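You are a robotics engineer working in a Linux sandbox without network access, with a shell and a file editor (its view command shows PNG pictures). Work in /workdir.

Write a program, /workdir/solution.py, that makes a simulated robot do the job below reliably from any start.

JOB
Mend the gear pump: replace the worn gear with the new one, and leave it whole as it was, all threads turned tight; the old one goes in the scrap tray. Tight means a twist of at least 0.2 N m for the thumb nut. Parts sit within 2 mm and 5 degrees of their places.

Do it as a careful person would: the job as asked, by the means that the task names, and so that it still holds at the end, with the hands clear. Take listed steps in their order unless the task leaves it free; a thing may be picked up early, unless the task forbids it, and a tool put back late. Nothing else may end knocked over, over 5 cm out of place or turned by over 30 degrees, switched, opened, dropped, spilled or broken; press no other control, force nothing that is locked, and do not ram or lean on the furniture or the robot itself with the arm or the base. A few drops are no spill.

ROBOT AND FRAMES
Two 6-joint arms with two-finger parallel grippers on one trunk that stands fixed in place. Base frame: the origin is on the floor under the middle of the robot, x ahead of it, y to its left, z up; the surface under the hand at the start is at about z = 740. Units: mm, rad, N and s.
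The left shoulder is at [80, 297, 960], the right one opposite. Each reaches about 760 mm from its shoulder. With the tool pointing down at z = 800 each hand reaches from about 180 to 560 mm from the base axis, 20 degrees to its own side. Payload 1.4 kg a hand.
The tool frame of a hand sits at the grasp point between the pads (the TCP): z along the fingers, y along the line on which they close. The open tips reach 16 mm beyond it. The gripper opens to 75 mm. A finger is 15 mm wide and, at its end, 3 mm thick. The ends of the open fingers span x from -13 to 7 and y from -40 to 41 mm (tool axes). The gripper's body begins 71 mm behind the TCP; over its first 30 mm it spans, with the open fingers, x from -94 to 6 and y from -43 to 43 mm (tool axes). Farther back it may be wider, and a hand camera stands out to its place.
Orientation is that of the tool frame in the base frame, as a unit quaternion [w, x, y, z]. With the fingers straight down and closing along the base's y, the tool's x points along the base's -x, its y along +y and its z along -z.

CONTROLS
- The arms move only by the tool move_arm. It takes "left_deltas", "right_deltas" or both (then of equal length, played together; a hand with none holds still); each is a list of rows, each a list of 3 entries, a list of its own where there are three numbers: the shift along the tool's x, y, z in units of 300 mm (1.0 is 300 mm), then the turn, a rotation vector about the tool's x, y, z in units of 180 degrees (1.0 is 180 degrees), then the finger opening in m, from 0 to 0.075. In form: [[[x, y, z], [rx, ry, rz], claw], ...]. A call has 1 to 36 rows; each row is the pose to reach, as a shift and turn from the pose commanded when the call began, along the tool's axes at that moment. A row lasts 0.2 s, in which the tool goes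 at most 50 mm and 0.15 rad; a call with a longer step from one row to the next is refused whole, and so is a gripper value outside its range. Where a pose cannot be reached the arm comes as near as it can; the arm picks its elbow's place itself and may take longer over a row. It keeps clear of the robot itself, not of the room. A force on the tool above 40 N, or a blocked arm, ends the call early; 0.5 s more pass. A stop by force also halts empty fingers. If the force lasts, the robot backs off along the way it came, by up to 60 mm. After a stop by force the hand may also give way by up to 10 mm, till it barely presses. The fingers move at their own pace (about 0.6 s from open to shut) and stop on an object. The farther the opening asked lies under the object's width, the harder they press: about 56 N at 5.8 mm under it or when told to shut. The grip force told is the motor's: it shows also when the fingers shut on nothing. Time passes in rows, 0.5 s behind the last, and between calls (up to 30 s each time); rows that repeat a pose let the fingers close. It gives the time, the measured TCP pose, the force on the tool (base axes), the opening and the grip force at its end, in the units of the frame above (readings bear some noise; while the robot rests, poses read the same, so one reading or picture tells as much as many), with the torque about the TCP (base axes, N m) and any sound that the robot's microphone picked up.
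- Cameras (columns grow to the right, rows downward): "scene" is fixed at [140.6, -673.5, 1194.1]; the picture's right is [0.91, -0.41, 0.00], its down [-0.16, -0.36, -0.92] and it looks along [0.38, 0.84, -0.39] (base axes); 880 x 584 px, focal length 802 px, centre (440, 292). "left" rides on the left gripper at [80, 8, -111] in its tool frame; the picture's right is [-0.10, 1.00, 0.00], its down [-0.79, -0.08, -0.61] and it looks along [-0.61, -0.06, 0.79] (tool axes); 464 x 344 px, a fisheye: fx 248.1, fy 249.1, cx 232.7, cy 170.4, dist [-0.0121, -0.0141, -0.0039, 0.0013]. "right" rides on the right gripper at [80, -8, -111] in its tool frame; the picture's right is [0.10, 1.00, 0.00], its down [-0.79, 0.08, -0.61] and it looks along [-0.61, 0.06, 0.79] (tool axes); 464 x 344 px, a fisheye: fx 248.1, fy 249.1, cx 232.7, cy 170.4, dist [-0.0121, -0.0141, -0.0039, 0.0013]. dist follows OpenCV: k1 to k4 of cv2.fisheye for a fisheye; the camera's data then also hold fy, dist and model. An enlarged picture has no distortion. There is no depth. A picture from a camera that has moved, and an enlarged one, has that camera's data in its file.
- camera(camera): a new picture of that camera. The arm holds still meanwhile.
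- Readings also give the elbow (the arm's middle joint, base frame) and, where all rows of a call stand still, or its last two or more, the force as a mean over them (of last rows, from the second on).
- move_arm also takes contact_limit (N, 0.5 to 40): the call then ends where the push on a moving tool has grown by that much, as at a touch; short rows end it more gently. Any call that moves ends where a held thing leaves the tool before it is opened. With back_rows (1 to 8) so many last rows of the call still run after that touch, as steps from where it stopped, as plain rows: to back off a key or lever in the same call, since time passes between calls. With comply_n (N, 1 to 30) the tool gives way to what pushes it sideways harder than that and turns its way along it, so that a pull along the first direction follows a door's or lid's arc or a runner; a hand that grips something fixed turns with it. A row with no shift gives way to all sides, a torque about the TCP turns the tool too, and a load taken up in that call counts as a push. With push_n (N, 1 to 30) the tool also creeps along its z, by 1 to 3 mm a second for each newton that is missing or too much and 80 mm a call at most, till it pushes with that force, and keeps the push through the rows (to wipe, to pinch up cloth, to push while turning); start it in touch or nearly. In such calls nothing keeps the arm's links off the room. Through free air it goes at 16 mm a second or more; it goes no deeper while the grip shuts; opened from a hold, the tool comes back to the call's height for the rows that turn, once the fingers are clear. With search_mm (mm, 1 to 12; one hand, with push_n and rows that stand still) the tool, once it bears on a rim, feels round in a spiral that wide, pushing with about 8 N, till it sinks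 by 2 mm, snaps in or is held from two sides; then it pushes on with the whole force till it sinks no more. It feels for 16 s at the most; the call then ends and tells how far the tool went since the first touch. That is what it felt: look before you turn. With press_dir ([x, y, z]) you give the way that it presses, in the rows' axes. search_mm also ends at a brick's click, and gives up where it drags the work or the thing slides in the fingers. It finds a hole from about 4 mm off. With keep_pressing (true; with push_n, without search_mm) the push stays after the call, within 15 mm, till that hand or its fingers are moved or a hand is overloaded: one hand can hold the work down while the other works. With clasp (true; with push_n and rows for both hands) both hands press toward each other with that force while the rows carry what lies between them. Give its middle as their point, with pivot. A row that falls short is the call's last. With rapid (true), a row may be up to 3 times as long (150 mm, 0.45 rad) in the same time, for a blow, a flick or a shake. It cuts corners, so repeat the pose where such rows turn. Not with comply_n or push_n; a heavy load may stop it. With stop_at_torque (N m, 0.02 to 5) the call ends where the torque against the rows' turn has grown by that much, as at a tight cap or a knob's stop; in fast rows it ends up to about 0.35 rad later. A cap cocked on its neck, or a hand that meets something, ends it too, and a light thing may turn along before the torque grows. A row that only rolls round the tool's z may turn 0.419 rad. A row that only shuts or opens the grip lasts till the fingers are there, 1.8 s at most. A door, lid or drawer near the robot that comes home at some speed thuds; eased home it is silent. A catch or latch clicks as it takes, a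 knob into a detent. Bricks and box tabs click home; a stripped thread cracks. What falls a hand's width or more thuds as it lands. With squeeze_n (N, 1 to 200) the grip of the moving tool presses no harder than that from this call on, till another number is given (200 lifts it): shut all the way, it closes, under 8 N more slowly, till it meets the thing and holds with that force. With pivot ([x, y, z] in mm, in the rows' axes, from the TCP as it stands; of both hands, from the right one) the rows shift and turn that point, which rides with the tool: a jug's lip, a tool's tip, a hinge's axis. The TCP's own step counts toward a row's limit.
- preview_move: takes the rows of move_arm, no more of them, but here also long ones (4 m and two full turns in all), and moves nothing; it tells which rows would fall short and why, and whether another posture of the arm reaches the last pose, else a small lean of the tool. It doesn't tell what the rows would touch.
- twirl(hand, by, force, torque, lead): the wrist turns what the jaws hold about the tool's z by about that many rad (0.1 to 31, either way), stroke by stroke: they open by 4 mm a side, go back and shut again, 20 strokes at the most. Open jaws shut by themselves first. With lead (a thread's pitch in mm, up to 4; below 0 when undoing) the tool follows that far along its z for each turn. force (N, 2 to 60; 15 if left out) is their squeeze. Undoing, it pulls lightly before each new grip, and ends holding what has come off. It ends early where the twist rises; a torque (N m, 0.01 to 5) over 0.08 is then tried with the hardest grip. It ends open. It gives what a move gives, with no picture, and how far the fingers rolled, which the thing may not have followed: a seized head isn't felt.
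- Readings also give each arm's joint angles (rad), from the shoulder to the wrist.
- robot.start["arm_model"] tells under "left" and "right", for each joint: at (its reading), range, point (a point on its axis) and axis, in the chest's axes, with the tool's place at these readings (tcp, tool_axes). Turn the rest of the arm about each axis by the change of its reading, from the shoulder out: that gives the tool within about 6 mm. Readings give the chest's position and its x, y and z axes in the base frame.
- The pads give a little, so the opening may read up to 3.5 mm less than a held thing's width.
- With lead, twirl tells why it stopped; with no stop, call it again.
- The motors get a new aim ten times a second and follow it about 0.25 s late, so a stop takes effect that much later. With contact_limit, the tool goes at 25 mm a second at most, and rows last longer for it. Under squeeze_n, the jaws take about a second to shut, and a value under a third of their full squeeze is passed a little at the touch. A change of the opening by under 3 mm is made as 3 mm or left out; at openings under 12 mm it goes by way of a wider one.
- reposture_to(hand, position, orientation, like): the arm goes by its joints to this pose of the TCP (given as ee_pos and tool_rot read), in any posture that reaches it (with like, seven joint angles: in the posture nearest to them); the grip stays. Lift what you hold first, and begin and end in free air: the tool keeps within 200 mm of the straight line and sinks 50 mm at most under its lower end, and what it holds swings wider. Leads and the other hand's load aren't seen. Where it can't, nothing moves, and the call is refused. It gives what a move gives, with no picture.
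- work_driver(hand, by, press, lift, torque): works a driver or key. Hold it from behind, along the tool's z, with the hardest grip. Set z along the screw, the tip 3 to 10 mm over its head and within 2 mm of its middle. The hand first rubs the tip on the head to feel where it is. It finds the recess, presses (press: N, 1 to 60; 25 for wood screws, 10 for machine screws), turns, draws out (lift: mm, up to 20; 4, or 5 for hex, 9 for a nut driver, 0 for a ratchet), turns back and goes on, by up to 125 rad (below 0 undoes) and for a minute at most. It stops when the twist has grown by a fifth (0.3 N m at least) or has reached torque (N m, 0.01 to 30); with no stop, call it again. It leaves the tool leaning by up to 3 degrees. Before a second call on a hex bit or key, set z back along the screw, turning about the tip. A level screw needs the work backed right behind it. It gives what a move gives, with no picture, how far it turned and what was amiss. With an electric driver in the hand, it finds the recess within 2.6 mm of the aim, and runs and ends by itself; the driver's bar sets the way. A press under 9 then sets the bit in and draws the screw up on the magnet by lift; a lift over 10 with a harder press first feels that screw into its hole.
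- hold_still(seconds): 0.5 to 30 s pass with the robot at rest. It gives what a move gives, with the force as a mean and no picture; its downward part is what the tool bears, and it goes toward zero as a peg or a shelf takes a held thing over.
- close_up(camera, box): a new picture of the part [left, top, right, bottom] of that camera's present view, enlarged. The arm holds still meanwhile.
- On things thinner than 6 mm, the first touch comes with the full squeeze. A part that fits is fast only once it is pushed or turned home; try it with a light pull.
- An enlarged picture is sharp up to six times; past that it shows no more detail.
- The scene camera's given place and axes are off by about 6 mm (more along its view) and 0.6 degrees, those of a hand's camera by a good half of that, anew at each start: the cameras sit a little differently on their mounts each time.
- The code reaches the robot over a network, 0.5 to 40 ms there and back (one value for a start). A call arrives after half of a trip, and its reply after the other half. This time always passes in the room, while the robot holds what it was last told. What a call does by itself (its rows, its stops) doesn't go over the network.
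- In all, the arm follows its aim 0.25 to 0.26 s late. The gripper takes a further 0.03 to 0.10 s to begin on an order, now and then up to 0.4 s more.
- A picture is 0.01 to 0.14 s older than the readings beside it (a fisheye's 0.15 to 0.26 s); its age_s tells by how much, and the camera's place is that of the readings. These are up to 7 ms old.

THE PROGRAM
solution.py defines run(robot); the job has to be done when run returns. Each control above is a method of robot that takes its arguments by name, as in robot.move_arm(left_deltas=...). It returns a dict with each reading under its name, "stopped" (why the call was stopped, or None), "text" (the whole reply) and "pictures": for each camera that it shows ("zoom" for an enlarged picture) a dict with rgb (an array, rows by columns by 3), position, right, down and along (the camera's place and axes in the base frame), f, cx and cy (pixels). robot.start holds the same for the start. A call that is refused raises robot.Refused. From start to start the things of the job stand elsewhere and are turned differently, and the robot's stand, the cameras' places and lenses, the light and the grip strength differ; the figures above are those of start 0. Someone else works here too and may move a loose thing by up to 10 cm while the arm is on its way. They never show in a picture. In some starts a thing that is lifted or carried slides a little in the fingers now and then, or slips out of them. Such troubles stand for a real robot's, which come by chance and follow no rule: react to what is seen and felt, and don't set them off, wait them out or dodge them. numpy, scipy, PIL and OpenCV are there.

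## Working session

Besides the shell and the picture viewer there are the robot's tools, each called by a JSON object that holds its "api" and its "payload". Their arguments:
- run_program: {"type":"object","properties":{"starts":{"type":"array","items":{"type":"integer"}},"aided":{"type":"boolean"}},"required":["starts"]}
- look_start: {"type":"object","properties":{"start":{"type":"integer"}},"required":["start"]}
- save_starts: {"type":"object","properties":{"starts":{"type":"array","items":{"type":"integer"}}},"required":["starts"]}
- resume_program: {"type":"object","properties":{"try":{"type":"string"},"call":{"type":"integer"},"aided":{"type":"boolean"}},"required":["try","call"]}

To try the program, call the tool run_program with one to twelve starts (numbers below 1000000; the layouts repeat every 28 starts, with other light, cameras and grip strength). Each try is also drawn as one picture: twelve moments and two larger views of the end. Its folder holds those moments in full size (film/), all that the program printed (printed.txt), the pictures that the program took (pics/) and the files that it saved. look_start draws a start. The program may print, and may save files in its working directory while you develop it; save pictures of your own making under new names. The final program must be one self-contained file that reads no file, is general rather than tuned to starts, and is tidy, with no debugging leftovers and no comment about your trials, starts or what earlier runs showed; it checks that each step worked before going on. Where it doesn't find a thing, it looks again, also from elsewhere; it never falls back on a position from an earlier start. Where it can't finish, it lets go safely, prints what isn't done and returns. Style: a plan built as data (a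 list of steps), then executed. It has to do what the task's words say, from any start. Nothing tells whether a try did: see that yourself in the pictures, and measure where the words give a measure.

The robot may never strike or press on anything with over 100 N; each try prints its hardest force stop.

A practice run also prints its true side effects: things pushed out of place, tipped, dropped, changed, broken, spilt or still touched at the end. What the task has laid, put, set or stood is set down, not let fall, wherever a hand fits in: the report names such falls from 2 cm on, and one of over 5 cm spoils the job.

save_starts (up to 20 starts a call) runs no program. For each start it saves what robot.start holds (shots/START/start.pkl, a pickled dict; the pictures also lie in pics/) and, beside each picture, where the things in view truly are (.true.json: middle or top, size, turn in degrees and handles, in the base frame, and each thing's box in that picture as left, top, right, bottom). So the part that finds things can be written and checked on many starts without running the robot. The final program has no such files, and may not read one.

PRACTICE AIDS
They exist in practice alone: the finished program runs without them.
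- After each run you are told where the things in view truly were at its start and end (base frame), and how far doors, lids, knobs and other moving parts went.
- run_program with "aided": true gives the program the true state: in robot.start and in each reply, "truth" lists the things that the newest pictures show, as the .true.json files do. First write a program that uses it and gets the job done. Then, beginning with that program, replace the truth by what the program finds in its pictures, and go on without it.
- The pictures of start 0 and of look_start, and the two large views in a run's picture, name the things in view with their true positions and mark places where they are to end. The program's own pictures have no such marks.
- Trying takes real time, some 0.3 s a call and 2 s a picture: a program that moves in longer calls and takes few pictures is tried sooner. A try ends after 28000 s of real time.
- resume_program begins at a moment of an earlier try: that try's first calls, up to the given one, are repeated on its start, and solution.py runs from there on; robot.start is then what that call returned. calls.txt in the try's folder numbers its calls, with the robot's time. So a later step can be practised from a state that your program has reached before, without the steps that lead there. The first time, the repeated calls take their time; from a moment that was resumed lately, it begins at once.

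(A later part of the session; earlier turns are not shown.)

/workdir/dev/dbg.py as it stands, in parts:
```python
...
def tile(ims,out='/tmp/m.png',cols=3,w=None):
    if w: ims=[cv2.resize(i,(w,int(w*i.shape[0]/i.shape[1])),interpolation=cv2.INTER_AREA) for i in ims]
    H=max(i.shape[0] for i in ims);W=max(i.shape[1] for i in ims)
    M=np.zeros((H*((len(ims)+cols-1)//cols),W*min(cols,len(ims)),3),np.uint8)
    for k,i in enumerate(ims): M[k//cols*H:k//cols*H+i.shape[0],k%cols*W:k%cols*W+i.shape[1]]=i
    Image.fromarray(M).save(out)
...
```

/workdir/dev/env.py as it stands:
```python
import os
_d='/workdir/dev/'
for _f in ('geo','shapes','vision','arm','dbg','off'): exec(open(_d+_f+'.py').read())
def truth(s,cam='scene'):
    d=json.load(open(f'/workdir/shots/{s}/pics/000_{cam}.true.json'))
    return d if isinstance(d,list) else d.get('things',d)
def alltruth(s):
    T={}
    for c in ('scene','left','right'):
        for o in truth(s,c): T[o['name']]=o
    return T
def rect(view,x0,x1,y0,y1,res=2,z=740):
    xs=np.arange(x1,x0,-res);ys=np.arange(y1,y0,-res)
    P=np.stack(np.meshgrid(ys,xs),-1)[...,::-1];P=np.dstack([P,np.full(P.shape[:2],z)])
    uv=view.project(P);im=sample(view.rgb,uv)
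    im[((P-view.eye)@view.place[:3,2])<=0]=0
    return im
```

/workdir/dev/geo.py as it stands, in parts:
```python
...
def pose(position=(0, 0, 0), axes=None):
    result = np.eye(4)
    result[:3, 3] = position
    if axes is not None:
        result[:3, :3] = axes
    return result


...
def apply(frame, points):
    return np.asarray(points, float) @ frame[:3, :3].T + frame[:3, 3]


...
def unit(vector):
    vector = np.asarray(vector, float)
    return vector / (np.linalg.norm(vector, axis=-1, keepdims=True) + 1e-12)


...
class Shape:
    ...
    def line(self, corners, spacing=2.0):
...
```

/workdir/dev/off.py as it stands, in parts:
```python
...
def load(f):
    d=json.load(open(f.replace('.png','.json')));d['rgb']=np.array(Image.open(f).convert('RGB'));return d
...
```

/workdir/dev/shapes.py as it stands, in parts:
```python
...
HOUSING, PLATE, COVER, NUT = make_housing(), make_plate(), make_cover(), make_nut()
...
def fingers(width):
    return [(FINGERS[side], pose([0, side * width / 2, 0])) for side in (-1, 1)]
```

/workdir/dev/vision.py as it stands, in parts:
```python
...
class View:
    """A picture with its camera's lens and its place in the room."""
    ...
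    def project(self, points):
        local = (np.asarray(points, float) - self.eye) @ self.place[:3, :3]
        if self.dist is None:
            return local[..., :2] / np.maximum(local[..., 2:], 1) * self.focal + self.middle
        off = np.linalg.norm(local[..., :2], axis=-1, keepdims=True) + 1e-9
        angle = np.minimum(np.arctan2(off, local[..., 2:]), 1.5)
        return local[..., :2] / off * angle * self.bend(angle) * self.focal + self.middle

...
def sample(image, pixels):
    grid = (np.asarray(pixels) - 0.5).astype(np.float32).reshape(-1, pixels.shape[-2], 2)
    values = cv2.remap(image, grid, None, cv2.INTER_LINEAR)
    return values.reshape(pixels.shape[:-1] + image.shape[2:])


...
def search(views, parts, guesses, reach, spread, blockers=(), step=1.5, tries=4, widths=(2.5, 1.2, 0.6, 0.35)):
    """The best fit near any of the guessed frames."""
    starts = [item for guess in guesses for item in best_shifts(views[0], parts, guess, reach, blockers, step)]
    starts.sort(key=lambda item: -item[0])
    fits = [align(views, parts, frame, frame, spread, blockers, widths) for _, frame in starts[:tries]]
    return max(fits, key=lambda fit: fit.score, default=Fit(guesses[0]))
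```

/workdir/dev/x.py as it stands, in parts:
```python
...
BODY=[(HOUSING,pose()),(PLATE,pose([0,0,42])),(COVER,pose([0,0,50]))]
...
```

```bash
cd /workdir; cut -c1-230 runs/010_start0/log.txt | grep -v '^[0-9.]*s$' | awk '!/^turn/ || NR%4==0' | head -120
```

```text
cal 0.8654396435028958 [  81.88    7.92 -109.23]
sight 0.61 898 corr [ 1.16  1.76  1.7   0.28  0.61 -1.92] left [-0.    0.02  0.01 -0.   -0.01  0.  ]
stroke [  15. -130.   90.]
sight 0.60 936 corr [-1.39 -0.04  0.63  0.12  0.11  0.08] left [ 0.01 -0.01 -0.04 -0.03  0.02 -0.02]
sight 0.67 771 corr [ 0.86  0.01 -0.63 -0.5  -0.62  0.14] left [-0.14  0.06  0.06  0.15  0.24  0.06]
sight 0.58 802 corr [ 0.47 -1.66  0.45  0.3  -0.49 -0.08] left [-0.12 -0.08  0.02 -0.14  0.23 -0.03]
 t 25.8 tool [412.97 185.51 827.03] yaw -129.9 lean [ -9.38 -11.26] F [3.8 0.2 0.6] T [0.   0.07 0.04] w 35.0 0.0 None 
turn t 33.2 tool [410.89 181.14 826.68] yaw 89.8 lean [ 0.46 14.54] F [-1.7  1.6 -0.6] T [-0.01  0.    0.  ] w 24.6 25.9 None 
turn t 92.6 tool [411.04 182.13 830.56] yaw 90.0 lean [ 0.28 14.54] F [-5.4  2.8  0.5] T [ 0.   -0.12 -0.01] w 24.6 26.9 None 
pull 4.9 rose 0.3 t 139.3 tool [410.78 182.02 832.95] yaw 90.0 lean [-0.04 14.69] F [-3.5  1.7 -3.5] T [-0.05 -0.11 -0.06] w 24.6 26.7 None 
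pull 5.5 rose 0.3 t 156.8 tool [410.88 181.31 833.25] yaw 90.0 lean [ 0.04 14.77] F [-0.8  0.7 -3. ] T [-0.04  0.   -0.03] w 25.1 26.5 None 
pull 6.1 rose 2.4 t 174.0 tool [410.92 181.7  836.22] yaw 89.9 lean [-0.35 14.85] F [-0.7  0.5 -0.9] T [ 0.03 -0.04 -0.01] w 24.9 26.3 None 
pull 6.7 rose 2.8 t 191.3 tool [410.63 182.1  836.43] yaw 89.9 lean [-0.19 15.01] F [-0.4  0.3 -0.4] T [ 0.02 -0.03 -0.04] w 24.5 27.1 None 
pull 7.3 rose 3.0 t 208.8 tool [410.34 182.2  837.23] yaw 89.7 lean [-0.33 15.16] F [ 0.1 -0.2 -0.5] T [ 0.03 -0.01 -0.05] w 24.9 26.4 None 
pull 7.9 rose 1.9 t 226.3 tool [410.53 182.1  836.94] yaw 89.9 lean [-0.04 15.16] F [-0.8  0.9 -1.2] T [-0.02 -0.03  0.02] w 25.1 26.8 None 
pull 8.6 rose 3.6 t 243.5 tool [410.85 181.48 838.62] yaw 90.0 lean [-0.38 15.01] F [ 0.4  0.4 -1.3] T [-0.01 -0.01 -0.03] w 24.5 26.8 None 
up t 245.0 tool [410.22 182.24 851.38] yaw 89.9 lean [-0.6  15.08] F [ 0.6  0.6 -1.7] T [ 0.   -0.06 -0.01] w 24.5 27.0 None 
down t 253.1 tool [316.23 360.02 772.42] yaw 0.0 lean [14.77 -0.1 ] F [-0.6 -0.1  0.8] T [0.02 0.02 0.01] w 24.5 27.2 stopped in row 9 (left hand): the force on the tool changed by as much as was asked; the commanded pose now lies
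MARK 93 255.6
stroke [  15. -130.   95.]
sight 0.52 840 corr [-2.14  2.35  0.46  0.17  0.8  -0.14] left [ 0.06  0.05  0.03  0.05 -0.14  0.01]
sight 0.67 706 corr [ 1.87 -0.49 -0.97 -0.37 -0.48  0.08] left [-0.04  0.02  0.08  0.11  0.09  0.02]
sight 0.60 828 corr [-0.15 -1.12  0.47  0.54 -0.52 -0.02] left [-0.21 -0.1   0.05 -0.16  0.43 -0.  ]
 t 274.0 tool [467.   186.25 826.79] yaw -129.8 lean [ -9.37 -11.09] F [-1.2 -0.4  0.3] T [ 0.03 -0.03  0.02] w 35.6 0.1 None 
turn t 328.0 tool [465.04 181.68 829.36] yaw 94.8 lean [-1.08 14.98] F [-1.8  1.5  0.1] T [ 0.01  0.03 -0.04] w 24.8 26.1 None 
turn t 389.0 tool [465.07 181.78 832.26] yaw 94.7 lean [-1.05 14.66] F [-2.8  1.2 -0.5] T [ 0.   -0.12 -0.05] w 24.6 27.4 None 
pull 5.0 rose 0.3 t 390.3 tool [464.67 181.68 832.55] yaw 94.9 lean [-1.23 14.65] F [-4.7  1.6 -3.3] T [-0.09 -0.12 -0.02] w 24.6 26.5 None 
pull 5.6 rose 0.2 t 407.6 tool [464.88 181.86 833.65] yaw 95.1 lean [-1.28 14.96] F [-3.1  1.8 -2. ] T [-0.01 -0.09 -0.06] w 25.1 26.9 None 
turn t 423.7 tool [465.48 181.87 833.36] yaw 94.7 lean [-0.9  14.82] F [-2.2  0.6 -0.6] T [ 0.03 -0.01 -0.04] w 24.6 27.0 None 
pull 6.3 rose 3.2 t 425.0 tool [464.62 181.65 836.56] yaw 94.8 lean [-1.16 15.05] F [-1.2  1.2 -1.6] T [-0.01 -0.01 -0.03] w 24.6 26.8 None 
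pull 6.9 rose 2.2 t 442.5 tool [464.92 181.65 836.54] yaw 95.0 lean [-1.34 15.04] F [-0.5  0.2 -1.1] T [-0.04 -0.03 -0.01] w 25.1 26.9 None 
turn t 458.9 tool [466.29 181.56 834.85] yaw 94.5 lean [-0.96 14.9 ] F [-1.3  0.9 -0.1] T [ 0.   -0.05 -0.01] w 24.6 27.4 None 
pull 7.5 rose 2.0 t 460.2 tool [465.62 182.06 836.84] yaw 94.7 lean [-1.31 15.03] F [-1.5  0.9 -1. ] T [-0.01 -0.05 -0.02] w 24.6 26.2 None 
pull 8.1 rose 2.1 t 477.6 tool [465.12 182.06 837.23] yaw 95.0 lean [-1.5  14.87] F [-2.1  0.2 -0.3] T [-0.02 -0.02 -0.02] w 25.1 26.9 None 
turn t 493.8 tool [465.81 181.96 836.54] yaw 95.0 lean [-1.25 14.81] F [-3.1  0.9  0. ] T [ 0.   -0.04 -0.03] w 24.5 26.5 None 
pull 8.8 rose 2.3 t 495.1 tool [465.24 182.25 838.83] yaw 95.0 lean [-1.5  14.87] F [-1.   0.4 -1.3] T [ 0.01  0.   -0.01] w 24.5 26.8 None 
pull 9.4 rose 0.3 t 512.4 tool [465.12 181.56 836.96] yaw 94.8 lean [-1.07 14.82] F [-0.7  0.2 -0.8] T [-0.01 -0.05 -0.02] w 25.1 26.5 None 
turn t 528.5 tool [466.12 180.96 837.45] yaw 94.5 lean [-0.87 14.67] F [ 5.1 -1.1 -0.2] T [ 0.04  0.01 -0.02] w 24.5 27.3 None 
pull 10.0 rose 2.4 t 529.9 tool [465.05 181.95 839.84] yaw 94.8 lean [-1.39 14.8 ] F [-0.5  0.4 -1.9] T [-0.03 -0.03 -0.01] w 24.5 27.3 None 
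pull 10.6 rose 2.8 t 547.5 tool [465.56 181.64 840.63] yaw 94.8 lean [-1.4  14.96] F [-1.1  0.4 -0.3] T [-0.01 -0.06 -0.02] w 25.1 26.9 None 
turn t 563.8 tool [465.93 180.45 838.55] yaw 94.5 lean [-0.95 14.91] F [-2.9  0.5  1.3] T [-0.02 -0.08 -0.07] w 24.5 28.0 None 
pull 11.3 rose 3.5 t 565.1 tool [465.87 181.54 842.03] yaw 94.8 lean [-1.32 14.89] F [-1.6 -0.5 -1.9] T [ 0.   -0.04 -0.03] w 24.5 27.9 None 
pull 11.9 rose 2.5 t 582.5 tool [465.06 181.94 840.94] yaw 95.0 lean [-1.43 15.11] F [-1.8 -0.3 -0.3] T [ 0.   -0.03 -0.04] w 25.1 26.9 None 
turn t 598.7 tool [466.15 181.45 839.74] yaw 95.0 lean [-1.25 14.65] F [-2.6  0.1  0. ] T [-0.01 -0.04 -0.06] w 24.5 27.9 None 
pull 12.5 rose 3.4 t 600.0 tool [466.18 181.33 843.13] yaw 95.0 lean [-1.41 14.8 ] F [ 3.3 -0.8 -0.9] T [-0.01  0.01  0.  ] w 24.5 27.2 None 
up t 609.3 tool [466.78 184.34 840.45] yaw -134.0 lean [-10.35 -10.84] F [-2.9  0.8  1. ] T [-0.03  0.    0.04] w 35.6 0.0 None left hand out of reach, approached as far as the arm can: row 1 (row 1: joint 6 at its end (1 is at th
down t 612.9 tool [468.29 183.72 840.36] yaw -133.8 lean [-10.03 -10.71] F [ 1.3 -1.2  0. ] T [-0.02  0.01 -0.03] w 35.6 0.0 stopped in row 2 (left hand): the force on the tool changed by as much as was asked; the commanded pose n
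MARK 219 617.5
stroke [  15. -115.  105.]
sight 0.56 732 corr [-2.86  0.25 -0.19 -0.18  0.85 -0.2 ] left [ 0.    0.   -0.01 -0.03 -0.04  0.01]
sight 0.52 712 corr [ 2.22  0.37 -0.6  -0.8  -0.28  0.43] left [ 0.08  0.15  0.09  0.28 -0.12 -0.04]
sight 0.60 671 corr [ 0.48 -1.59  0.38  0.98 -0.51 -0.32] left [-0.06 -0.1   0.2  -0.36  0.3  -0.07]
 t 635.9 tool [465.78 278.54 826.33] yaw -115.0 lean [ -6.11 -13.36] F [0.2 0.2 0.5] T [0.04 0.06 0.01] w 35.6 0.1 None 
turn t 673.4 tool [465.   275.13 829.62] yaw 105.3 lean [-3.53 14.9 ] F [-3.5 -0.5 -0.2] T [ 0.1  -0.24 -0.05] w 24.5 26.5 None 
turn t 733.1 tool [464.63 275.12 831.93] yaw 105.2 lean [-3.38 15.08] F [-2.1  1.1 -0.1] T [ 0.09  0.03 -0.07] w 24.6 26.2 None 
pull 4.9 rose 0.4 t 749.4 tool [464.65 274.71 832.92] yaw 105.3 lean [-3.59 15.36] F [-3.7  0.9 -3.5] T [-0.03 -0.09 -0.07] w 25.1 25.9 None 
pull 5.5 rose 0.4 t 766.7 tool [464.37 275.21 834.42] yaw 105.7 lean [-3.61 15.19] F [-2.8  0.6 -3.1] T [ 0.01 -0.08 -0.06] w 24.6 26.1 None 
pull 6.1 rose 2.0 t 784.0 tool [464.48 274.92 835.5 ] yaw 105.5 lean [-3.8  14.93] F [ 0.5  0.7 -1.1] T [ 0.   -0.01 -0.03] w 24.6 26.5 None 
pull 6.7 rose 2.0 t 801.2 tool [464.5  274.31 836.71] yaw 105.5 lean [-3.73 15.02] F [-0.9  0.9 -0.2] T [ 0.03 -0.07 -0.05] w 25.1 26.7 None 
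pull 7.3 rose 2.7 t 818.5 tool [464.61 274.21 836.99] yaw 105.6 lean [-4.07 14.96] F [-1.5  0.8 -1.2] T [-0.04 -0.06 -0.01] w 24.8 27.5 None 
pull 7.9 rose 3.3 t 835.9 tool [464.13 274.5  838.72] yaw 105.5 lean [-3.68 15.26] F [-1.4  1.4 -1.8] T [ 0.05 -0.05  0.  ] w 24.5 26.4 None 
pull 8.6 rose 2.7 t 853.1 tool [464.34 274.81 839.2 ] yaw 105.5 lean [-3.93 15.3 ] F [-1.   0.2 -1.1] T [ 0.04 -0.06  0.01] w 25.1 26.4 None 
pull 9.2 rose 4.0 t 870.6 tool [464.25 275.3  840.21] yaw 105.8 lean [-3.82 15.33] F [-1.1  0.8 -0.4] T [ 0.04 -0.06 -0.02] w 25.1 27.2 None 
up t 871.9 tool [461.21 274.79 851.79] yaw 105.7 lean [-4.69 15.26] F [-0.1  0.7 -2.4] T [ 0.04 -0.03 -0.01] w 25.1 26.9 None 
down t 880.7 tool [402.54 358.22 773.62] yaw 0.6 lean [14.79  0.8 ] F [ 0.6 -0.1 -0.1] T [ 0.04 -0.01  0.  ] w 25.1 26.7 stopped in row 11 (left hand): the force on the tool changed by as much as was asked; the commanded pose now 
MARK 313 883.1
stroke [  15. -115.  105.]
sight 0.58 641 corr [-2.83  1.33 -0.99 -0.16  0.6  -0.13] left [-0.1   0.05 -0.03  0.08  0.17  0.02]
sight 0.49 572 corr [ 2.13  0.43  0.63 -0.58 -0.59  0.16] left [-0.23  0.26  0.1   0.48  0.38  0.07]
sight 0.58 578 corr [ 0.56 -1.18 -0.8   0.55  0.22  0.01] left [ 0.09 -0.06  0.12 -0.2  -0.14 -0.02]
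 t 902.9 tool [412.16 278.34 826.38] yaw -115.1 lean [ -6.2  -13.43] F [0.8 0.5 0.7] T [-0.06  0.03  0.04] w 35.0 0.0 None 
turn t 955.1 tool [411.58 274.48 828.83] yaw 104.9 lean [-3.52 14.12] F [-1.7  0.7  0.1] T [ 0.03 -0.17 -0.05] w 24.8 26.5 None 
turn t 1015.6 tool [411.32 273.78 831.12] yaw 104.5 lean [-3.57 14.2 ] F [-7.3  0.7  0.3] T [-0.01 -0.24 -0.05] w 25.1 27.2 None 
pull 4.9 rose 0.4 t 1017.1 tool [411.23 274.58 831.51] yaw 104.9 lean [-3.84 14.07] F [-1.7 -0.1 -1.4] T [-0.02 -0.22  0.  ] w 25.1 27.2 None 
pull 5.5 rose 0.6 t 1034.4 tool [411.16 274.78 833.51] yaw 104.8 lean [-3.76 14.17] F [-0.8  0.4 -3.3] T [ 0.02 -0.15 -0.05] w 24.6 26.0 None 
turn t 1050.0 tool [411.46 274.88 833.62] yaw 104.8 lean [-3.52 14.13] F [-1.8 -0.3 -0.3] T [-0.02 -0.04 -0.03] w 24.6 26.3 None 
pull 6.1 rose 2.3 t 1051.5 tool [411.1  274.88 835.89] yaw 104.8 lean [-4.01 14.21] F [-0.6  0.6 -1.1] T [-0.01 -0.06 -0.04] w 24.6 26.6 None 
pull 6.7 rose 3.3 t 1068.7 tool [411.   274.87 835.69] yaw 105.0 lean [-4.05 14.21] F [-0.7 -0.3 -2.2] T [ 0.01 -0.06 -0.02] w 25.1 26.9 None 
turn t 1084.6 tool [411.27 274.07 833.9 ] yaw 104.9 lean [-3.85 14.07] F [-3.   0.6 -0.3] T [ 0.06 -0.01 -0.03] w 25.1 27.2 None 
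pull 7.3 rose 2.8 t 1086.1 tool [411.22 274.27 836.68] yaw 104.9 lean [-4.19 14.18] F [-0.6  0.  -1.4] T [ 0.01 -0.06  0.03] w 25.1 27.7 None 
pull 7.9 rose 2.1 t 1103.4 tool [411.02 274.47 836.88] yaw 104.9 lean [-4.05 14.36] F [-0.1 -0.1 -1.6] T [ 0.   -0.07  0.  ] w 24.6 26.1 None 
turn t 1119.1 tool [411.49 274.38 835.5 ] yaw 104.5 lean [-3.57 14.21] F [-1.4  0.4 -0.4] T [ 0.04 -0.02 -0.04] w 24.9 27.2 None 
pull 8.6 rose 2.0 t 1120.6 tool [411.42 274.98 837.49] yaw 104.7 lean [-3.75 14.17] F [ 0.9 -0.3 -0.4] T [ 0.01 -0.04 -0.03] w 24.9 27.2 None 
pull 9.2 rose 2.6 t 1137.9 tool [411.24 273.17 838.09] yaw 104.9 lean [-3.82 13.91] F [-1.4  0.9 -2.7] T [-0.01 -0.03 -0.06] w 24.9 26.6 None 
turn t 1153.4 tool [411.6  274.07 835.8 ] yaw 104.8 lean [-3.63 14.35] F [-1.3  0.6 -0.2] T [ 0.02 -0.04 -0.02] w 24.5 27.4 None 
pull 9.8 rose 2.5 t 1154.9 tool [411.34 274.67 838.29] yaw 104.9 lean [-3.8  14.32] F [ 0.6 -0.3 -1.3] T [0.03 0.   0.01] w 24.5 27.5 None 
pull 10.4 rose 2.2 t 1172.2 tool [411.45 274.68 838.98] yaw 104.8 lean [-3.81 13.93] F [-1.7 -0.4 -1.7] T [ 0.    0.   -0.01] w 25.1 26.5 None 
turn t 1188.2 tool [411.72 274.98 837.3 ] yaw 104.9 lean [-3.5  13.96] F [-2.1 -0.3  3.8] T [ 0.05 -0.02 -0.01] w 24.9 26.5 None 
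pull 11.0 rose 3.2 t 1189.7 tool [411.37 274.57 840.48] yaw 104.8 lean [-3.74 14.02] F [-0.6  0.3 -0.4] T [ 0.01 -0.04 -0.03] w 24.9 26.5 None 
pull 11.6 rose 1.5 t 1207.2 tool [411.66 275.38 839.58] yaw 104.8 lean [-3.83 14.08] F [ 0.2  0.4 -1.7] T [ 0.   -0.07 -0.03] w 24.5 28.0 None 
turn t 1222.9 tool [412.05 274.38 838.89] yaw 104.8 lean [-3.58 14.04] F [-1.7  0.2 -0.8] T [ 0.01 -0.02 -0.03] w 24.9 26.7 None 
pull 12.2 rose 2.4 t 1224.4 tool [411.49 274.87 841.27] yaw 104.9 lean [-3.91 13.98] F [ 0.4  0.4 -2.3] T [ 0.01 -0.02 -0.02] w 24.9 25.9 None 
up t 1233.7 tool [411.31 278.59 839.94] yaw -121.5 lean [ -7.44 -12.68] F [-1.3  0.5  0. ] T [-0.02 -0.03  0.03] w 34.9 0.0 None left hand out of reach, approached as far as the arm can: row 2 (row 2: joint 6 at its end (1 is at t
down t 1238.3 tool [413.81 283.32 833.82] yaw -111.8 lean [ -5.79 -13.06] F [ 0.3 -0.6 -0.5] T [-0.01  0.    0.02] w 34.9 0.1 stopped in row 7 (left hand): the force on the tool changed by as much as was asked; the commanded pose 
MARK 442 1242.8
sight 0.49 550 corr [-1.05  2.35  1.37  0.81  0.18  0.14] left [ 0.04 -0.24 -0.02 -0.38 -0.04 -0.03]
sight 0.48 577 corr [-1.97 -0.65 -1.09 -0.65  0.27 -0.57] left [-0.21  0.11 -0.08  0.3   0.33  0.16]
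sight 0.53 565 corr [ 1.14 -0.09  0.23 -0.24 -0.32  0.08] left [-0.15  0.08  0.11  0.18  0.26  0.05]
MARK 457 None
```

View /workdir/runs/010_start0/film.png

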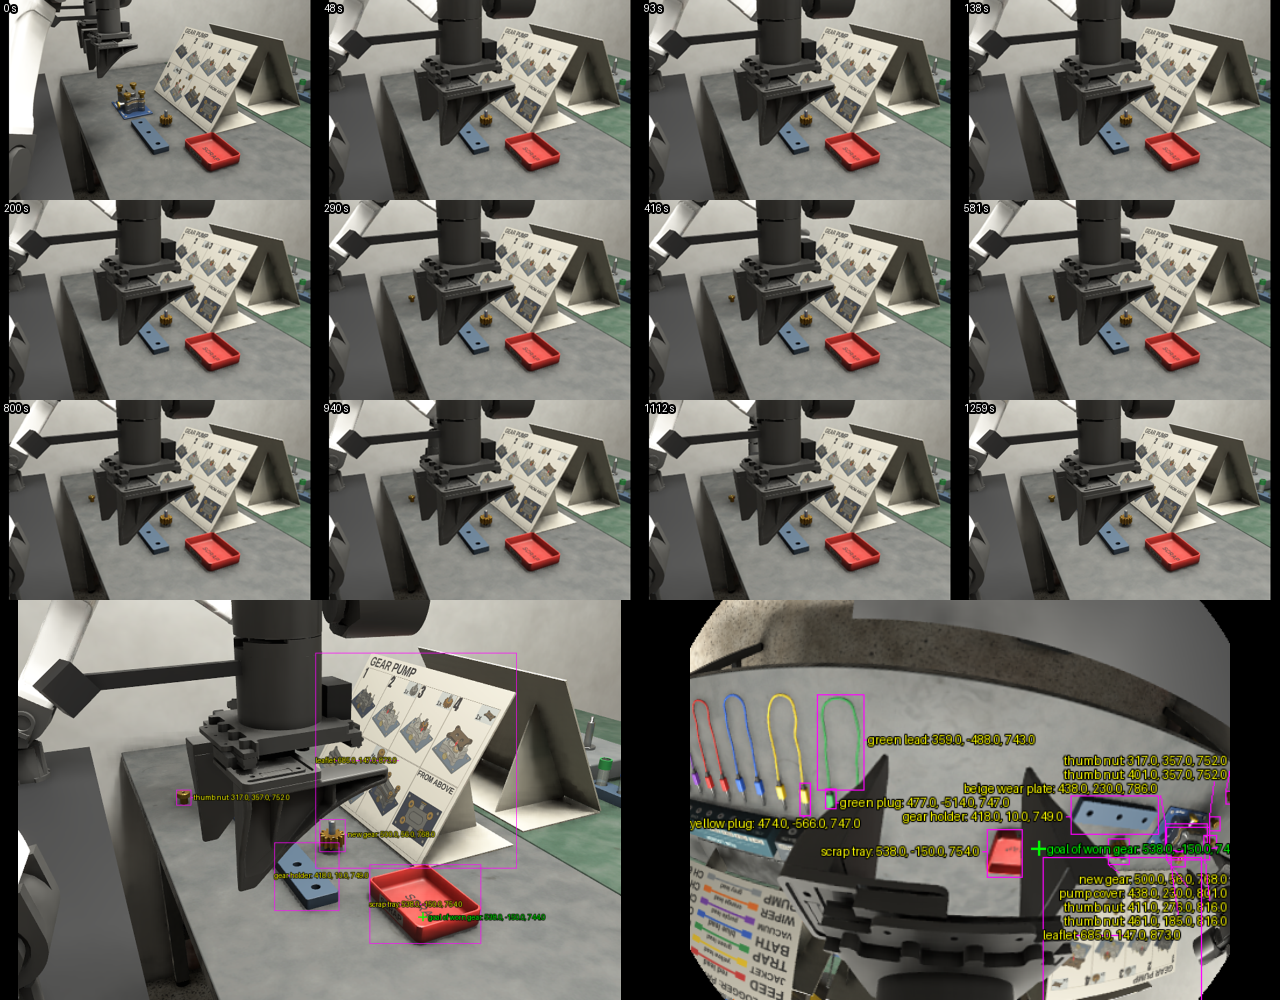

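```bash
cd /workdir; cat >> dev/env.py <<'E'
def loadv(f):
    rgb,fo,mid,place,tool,width=pickle.load(open(f,'rb'))
    v=View(dict(rgb=rgb,f=fo[0],fy=fo[1],cx=mid[0],cy=mid[1]),place);v.tool=tool;v.width=width
    v.block=[(s,tool@p) for s,p in fingers(width)];return v
def big(v,k=2): return cv2.resize(v.rgb,None,fx=k,fy=k,interpolation=cv2.INTER_CUBIC)
E
ls runs/010_start0/v*; cat > /tmp/a.py <<'E'
exec(open('/workdir/dev/env.py').read())
fs=sorted(glob.glob('/workdir/runs/010_start0/v*.pkl'))
tile([big(loadv(f),1.3) for f in [fs[0],fs[1],fs[2],fs[4],fs[-3],fs[-1]]],cols=3)
E
python3 /tmp/a.py
```

```text
runs/010_start0/v005held.pkl
runs/010_start0/v006park.pkl
runs/010_start0/v010held.pkl
runs/010_start0/v011park.pkl
runs/010_start0/v015held.pkl
runs/010_start0/v016park.pkl
runs/010_start0/v020held.pkl
runs/010_start0/v021park.pkl
runs/010_start0/v023cover.pkl
runs/010_start0/v025cover.pkl
runs/010_start0/v027cover.pkl
```

View /tmp/m.png

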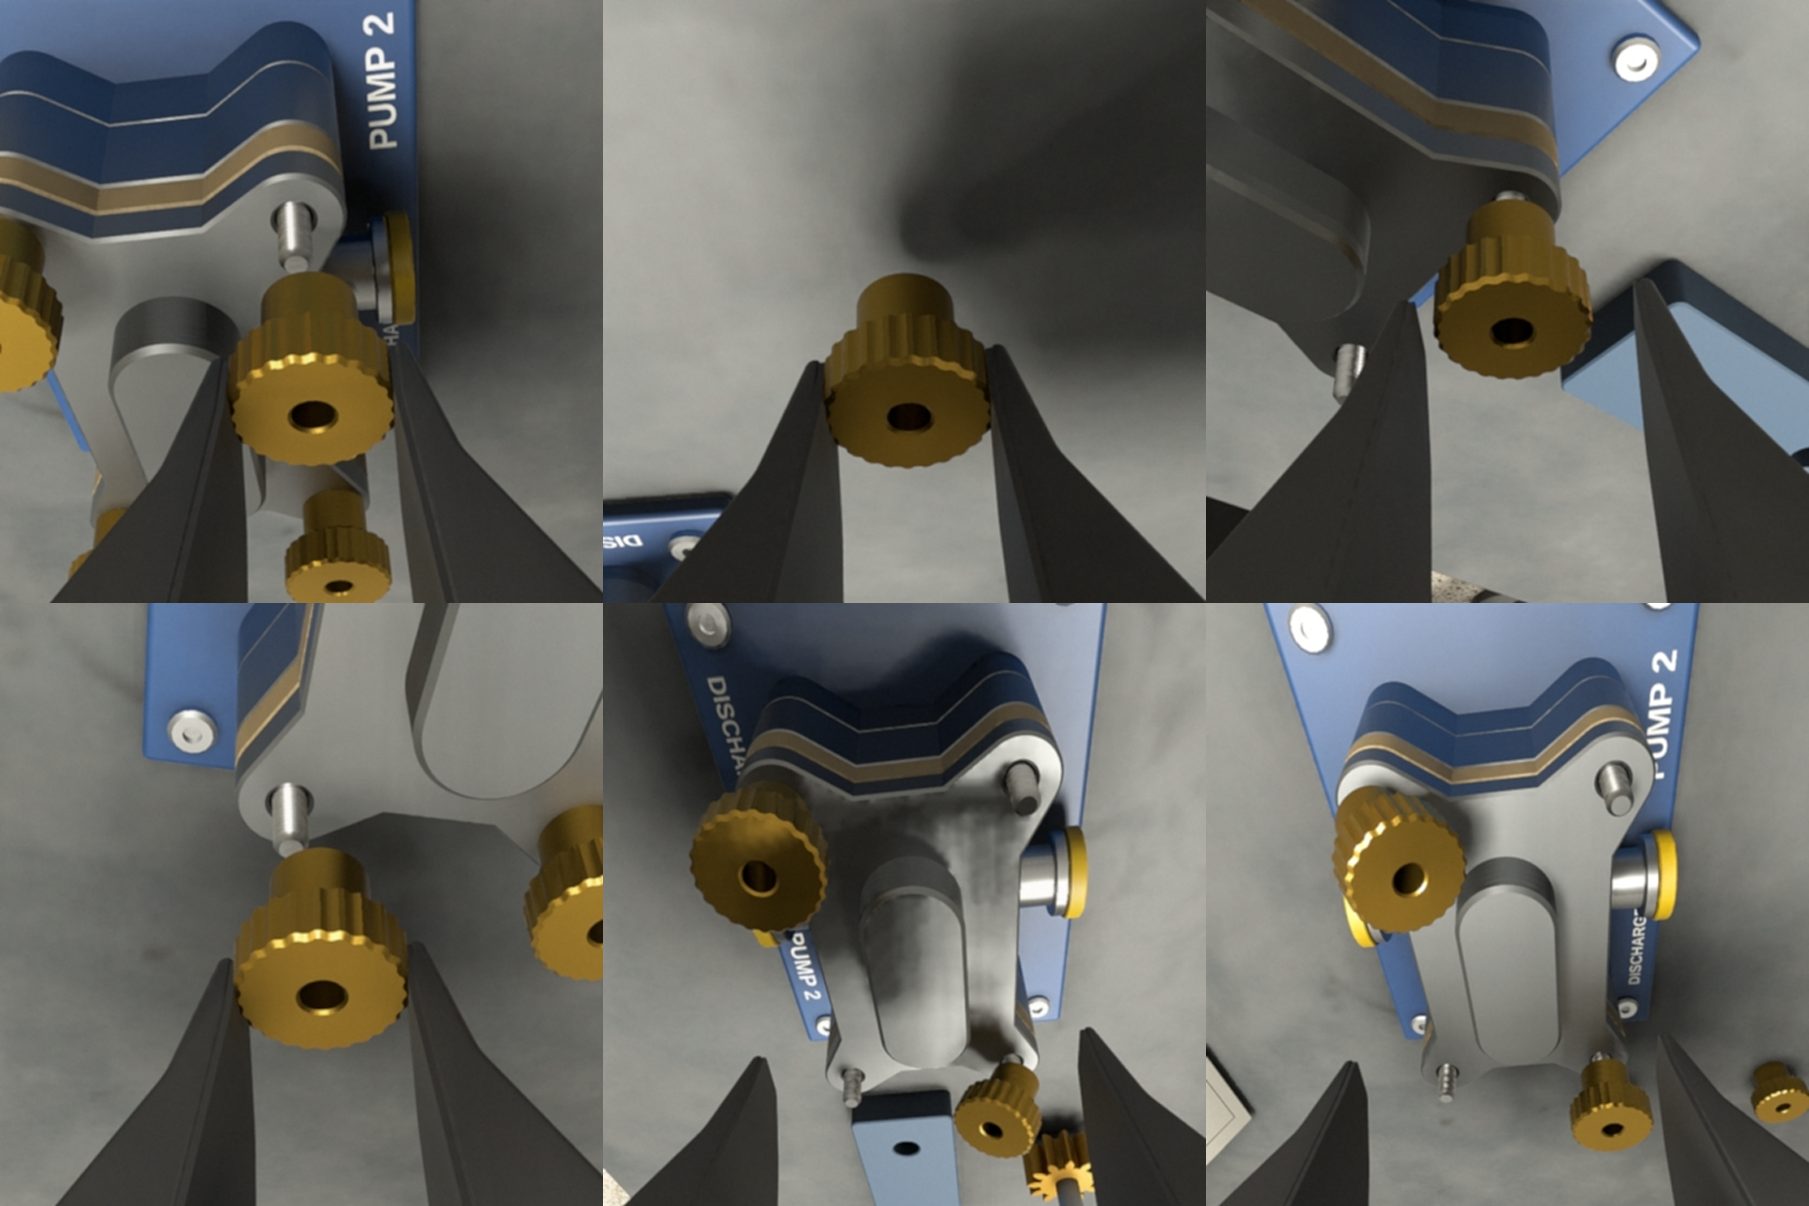

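```bash
cd /workdir; cat > /tmp/a.py <<'E'
exec(open('/workdir/dev/env.py').read())
P=pose([438,230,740]);BODY=[(HOUSING,pose()),(PLATE,pose([0,0,42])),(COVER,pose([0,0,50]))]
ims=[]
for f,st in (('v005held',(-27,-46)),('v027cover',(-27,-46)),('v023cover',(27,46))):
    v=loadv(f'/workdir/runs/010_start0/{f}.pkl')
    fit=search([v],BODY,[P],5,[5,5,5,3,3,3],v.block);F=fit.frame;print(fit.score,F[:3,3])
    # orthographic cut through the stud, facing the camera
    c=apply(F,[*st,0]);side=unit(np.cross(v.eye-c,F[:3,2]))
    a=np.arange(-10,10,.04);z=np.arange(78,52,-.04)
    W=c+a[None,:,None]*side+z[:,None,None]*F[:3,2]
    im=sample(v.rgb,v.project(W)).copy()
    for k in range(54,78,2): cv2.line(im,(0,int((78-k)/.04)),(30,int((78-k)/.04)),(255,0,0));cv2.putText(im,str(k),(32,int((78-k)/.04)+4),0,.4,(255,0,0))
    for k in range(-9,10): cv2.line(im,(int((k+10)/.04),0),(int((k+10)/.04),20 if k%3 else 640),(255,0,0))
    ims.append(im)
tile(ims,cols=3)
E
python3 /tmp/a.py
```

```text
0.4452546451395118 [439.31 230.31 740.52]
0.5376123177206565 [437.75 230.23 739.69]
0.52442826195586 [438.53 231.16 741.14]
```

View /tmp/m.png

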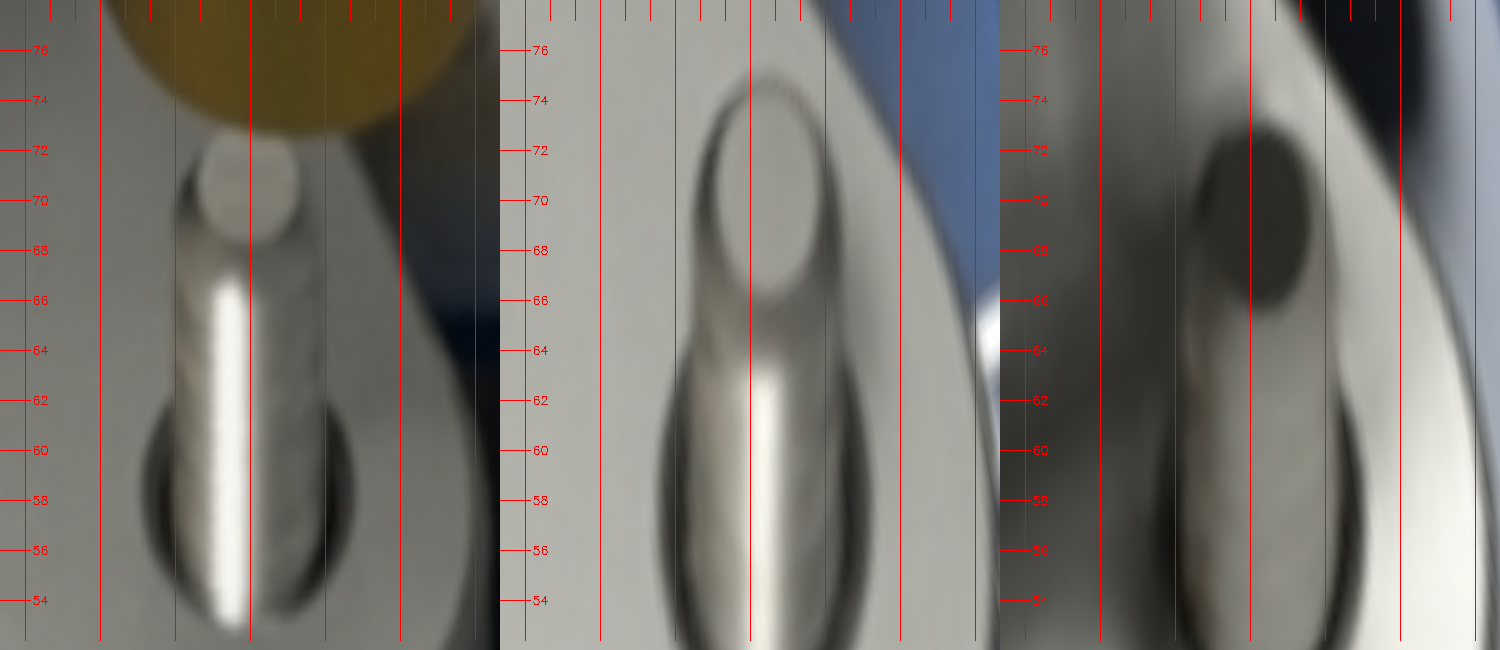

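```bash
cd /workdir; grep -E '^(down|up)' runs/010_start0/log.txt | cut -c130-900 | head -5
```

```text
row 9 (left hand): the force on the tool changed by as much as was asked; the commanded pose now lies on the row's line, as far along as the tool got stopped in row 9 (left hand): the force on the tool changed by as much as was asked; the commanded pose now lies on the row's line, as far along as the tool got
eft hand out of reach, approached as far as the arm can: row 1 (row 1: joint 6 at its end (1 is at the shoulder); short by 1.0 mm and 0.07 rad)
ped in row 2 (left hand): the force on the tool changed by as much as was asked; the commanded pose now lies on the row's line, as far along as the tool got stopped in row 2 (left hand): the force on the tool changed by as much as was asked; the commanded pose now lies on the row's line, as far along as the tool got
```

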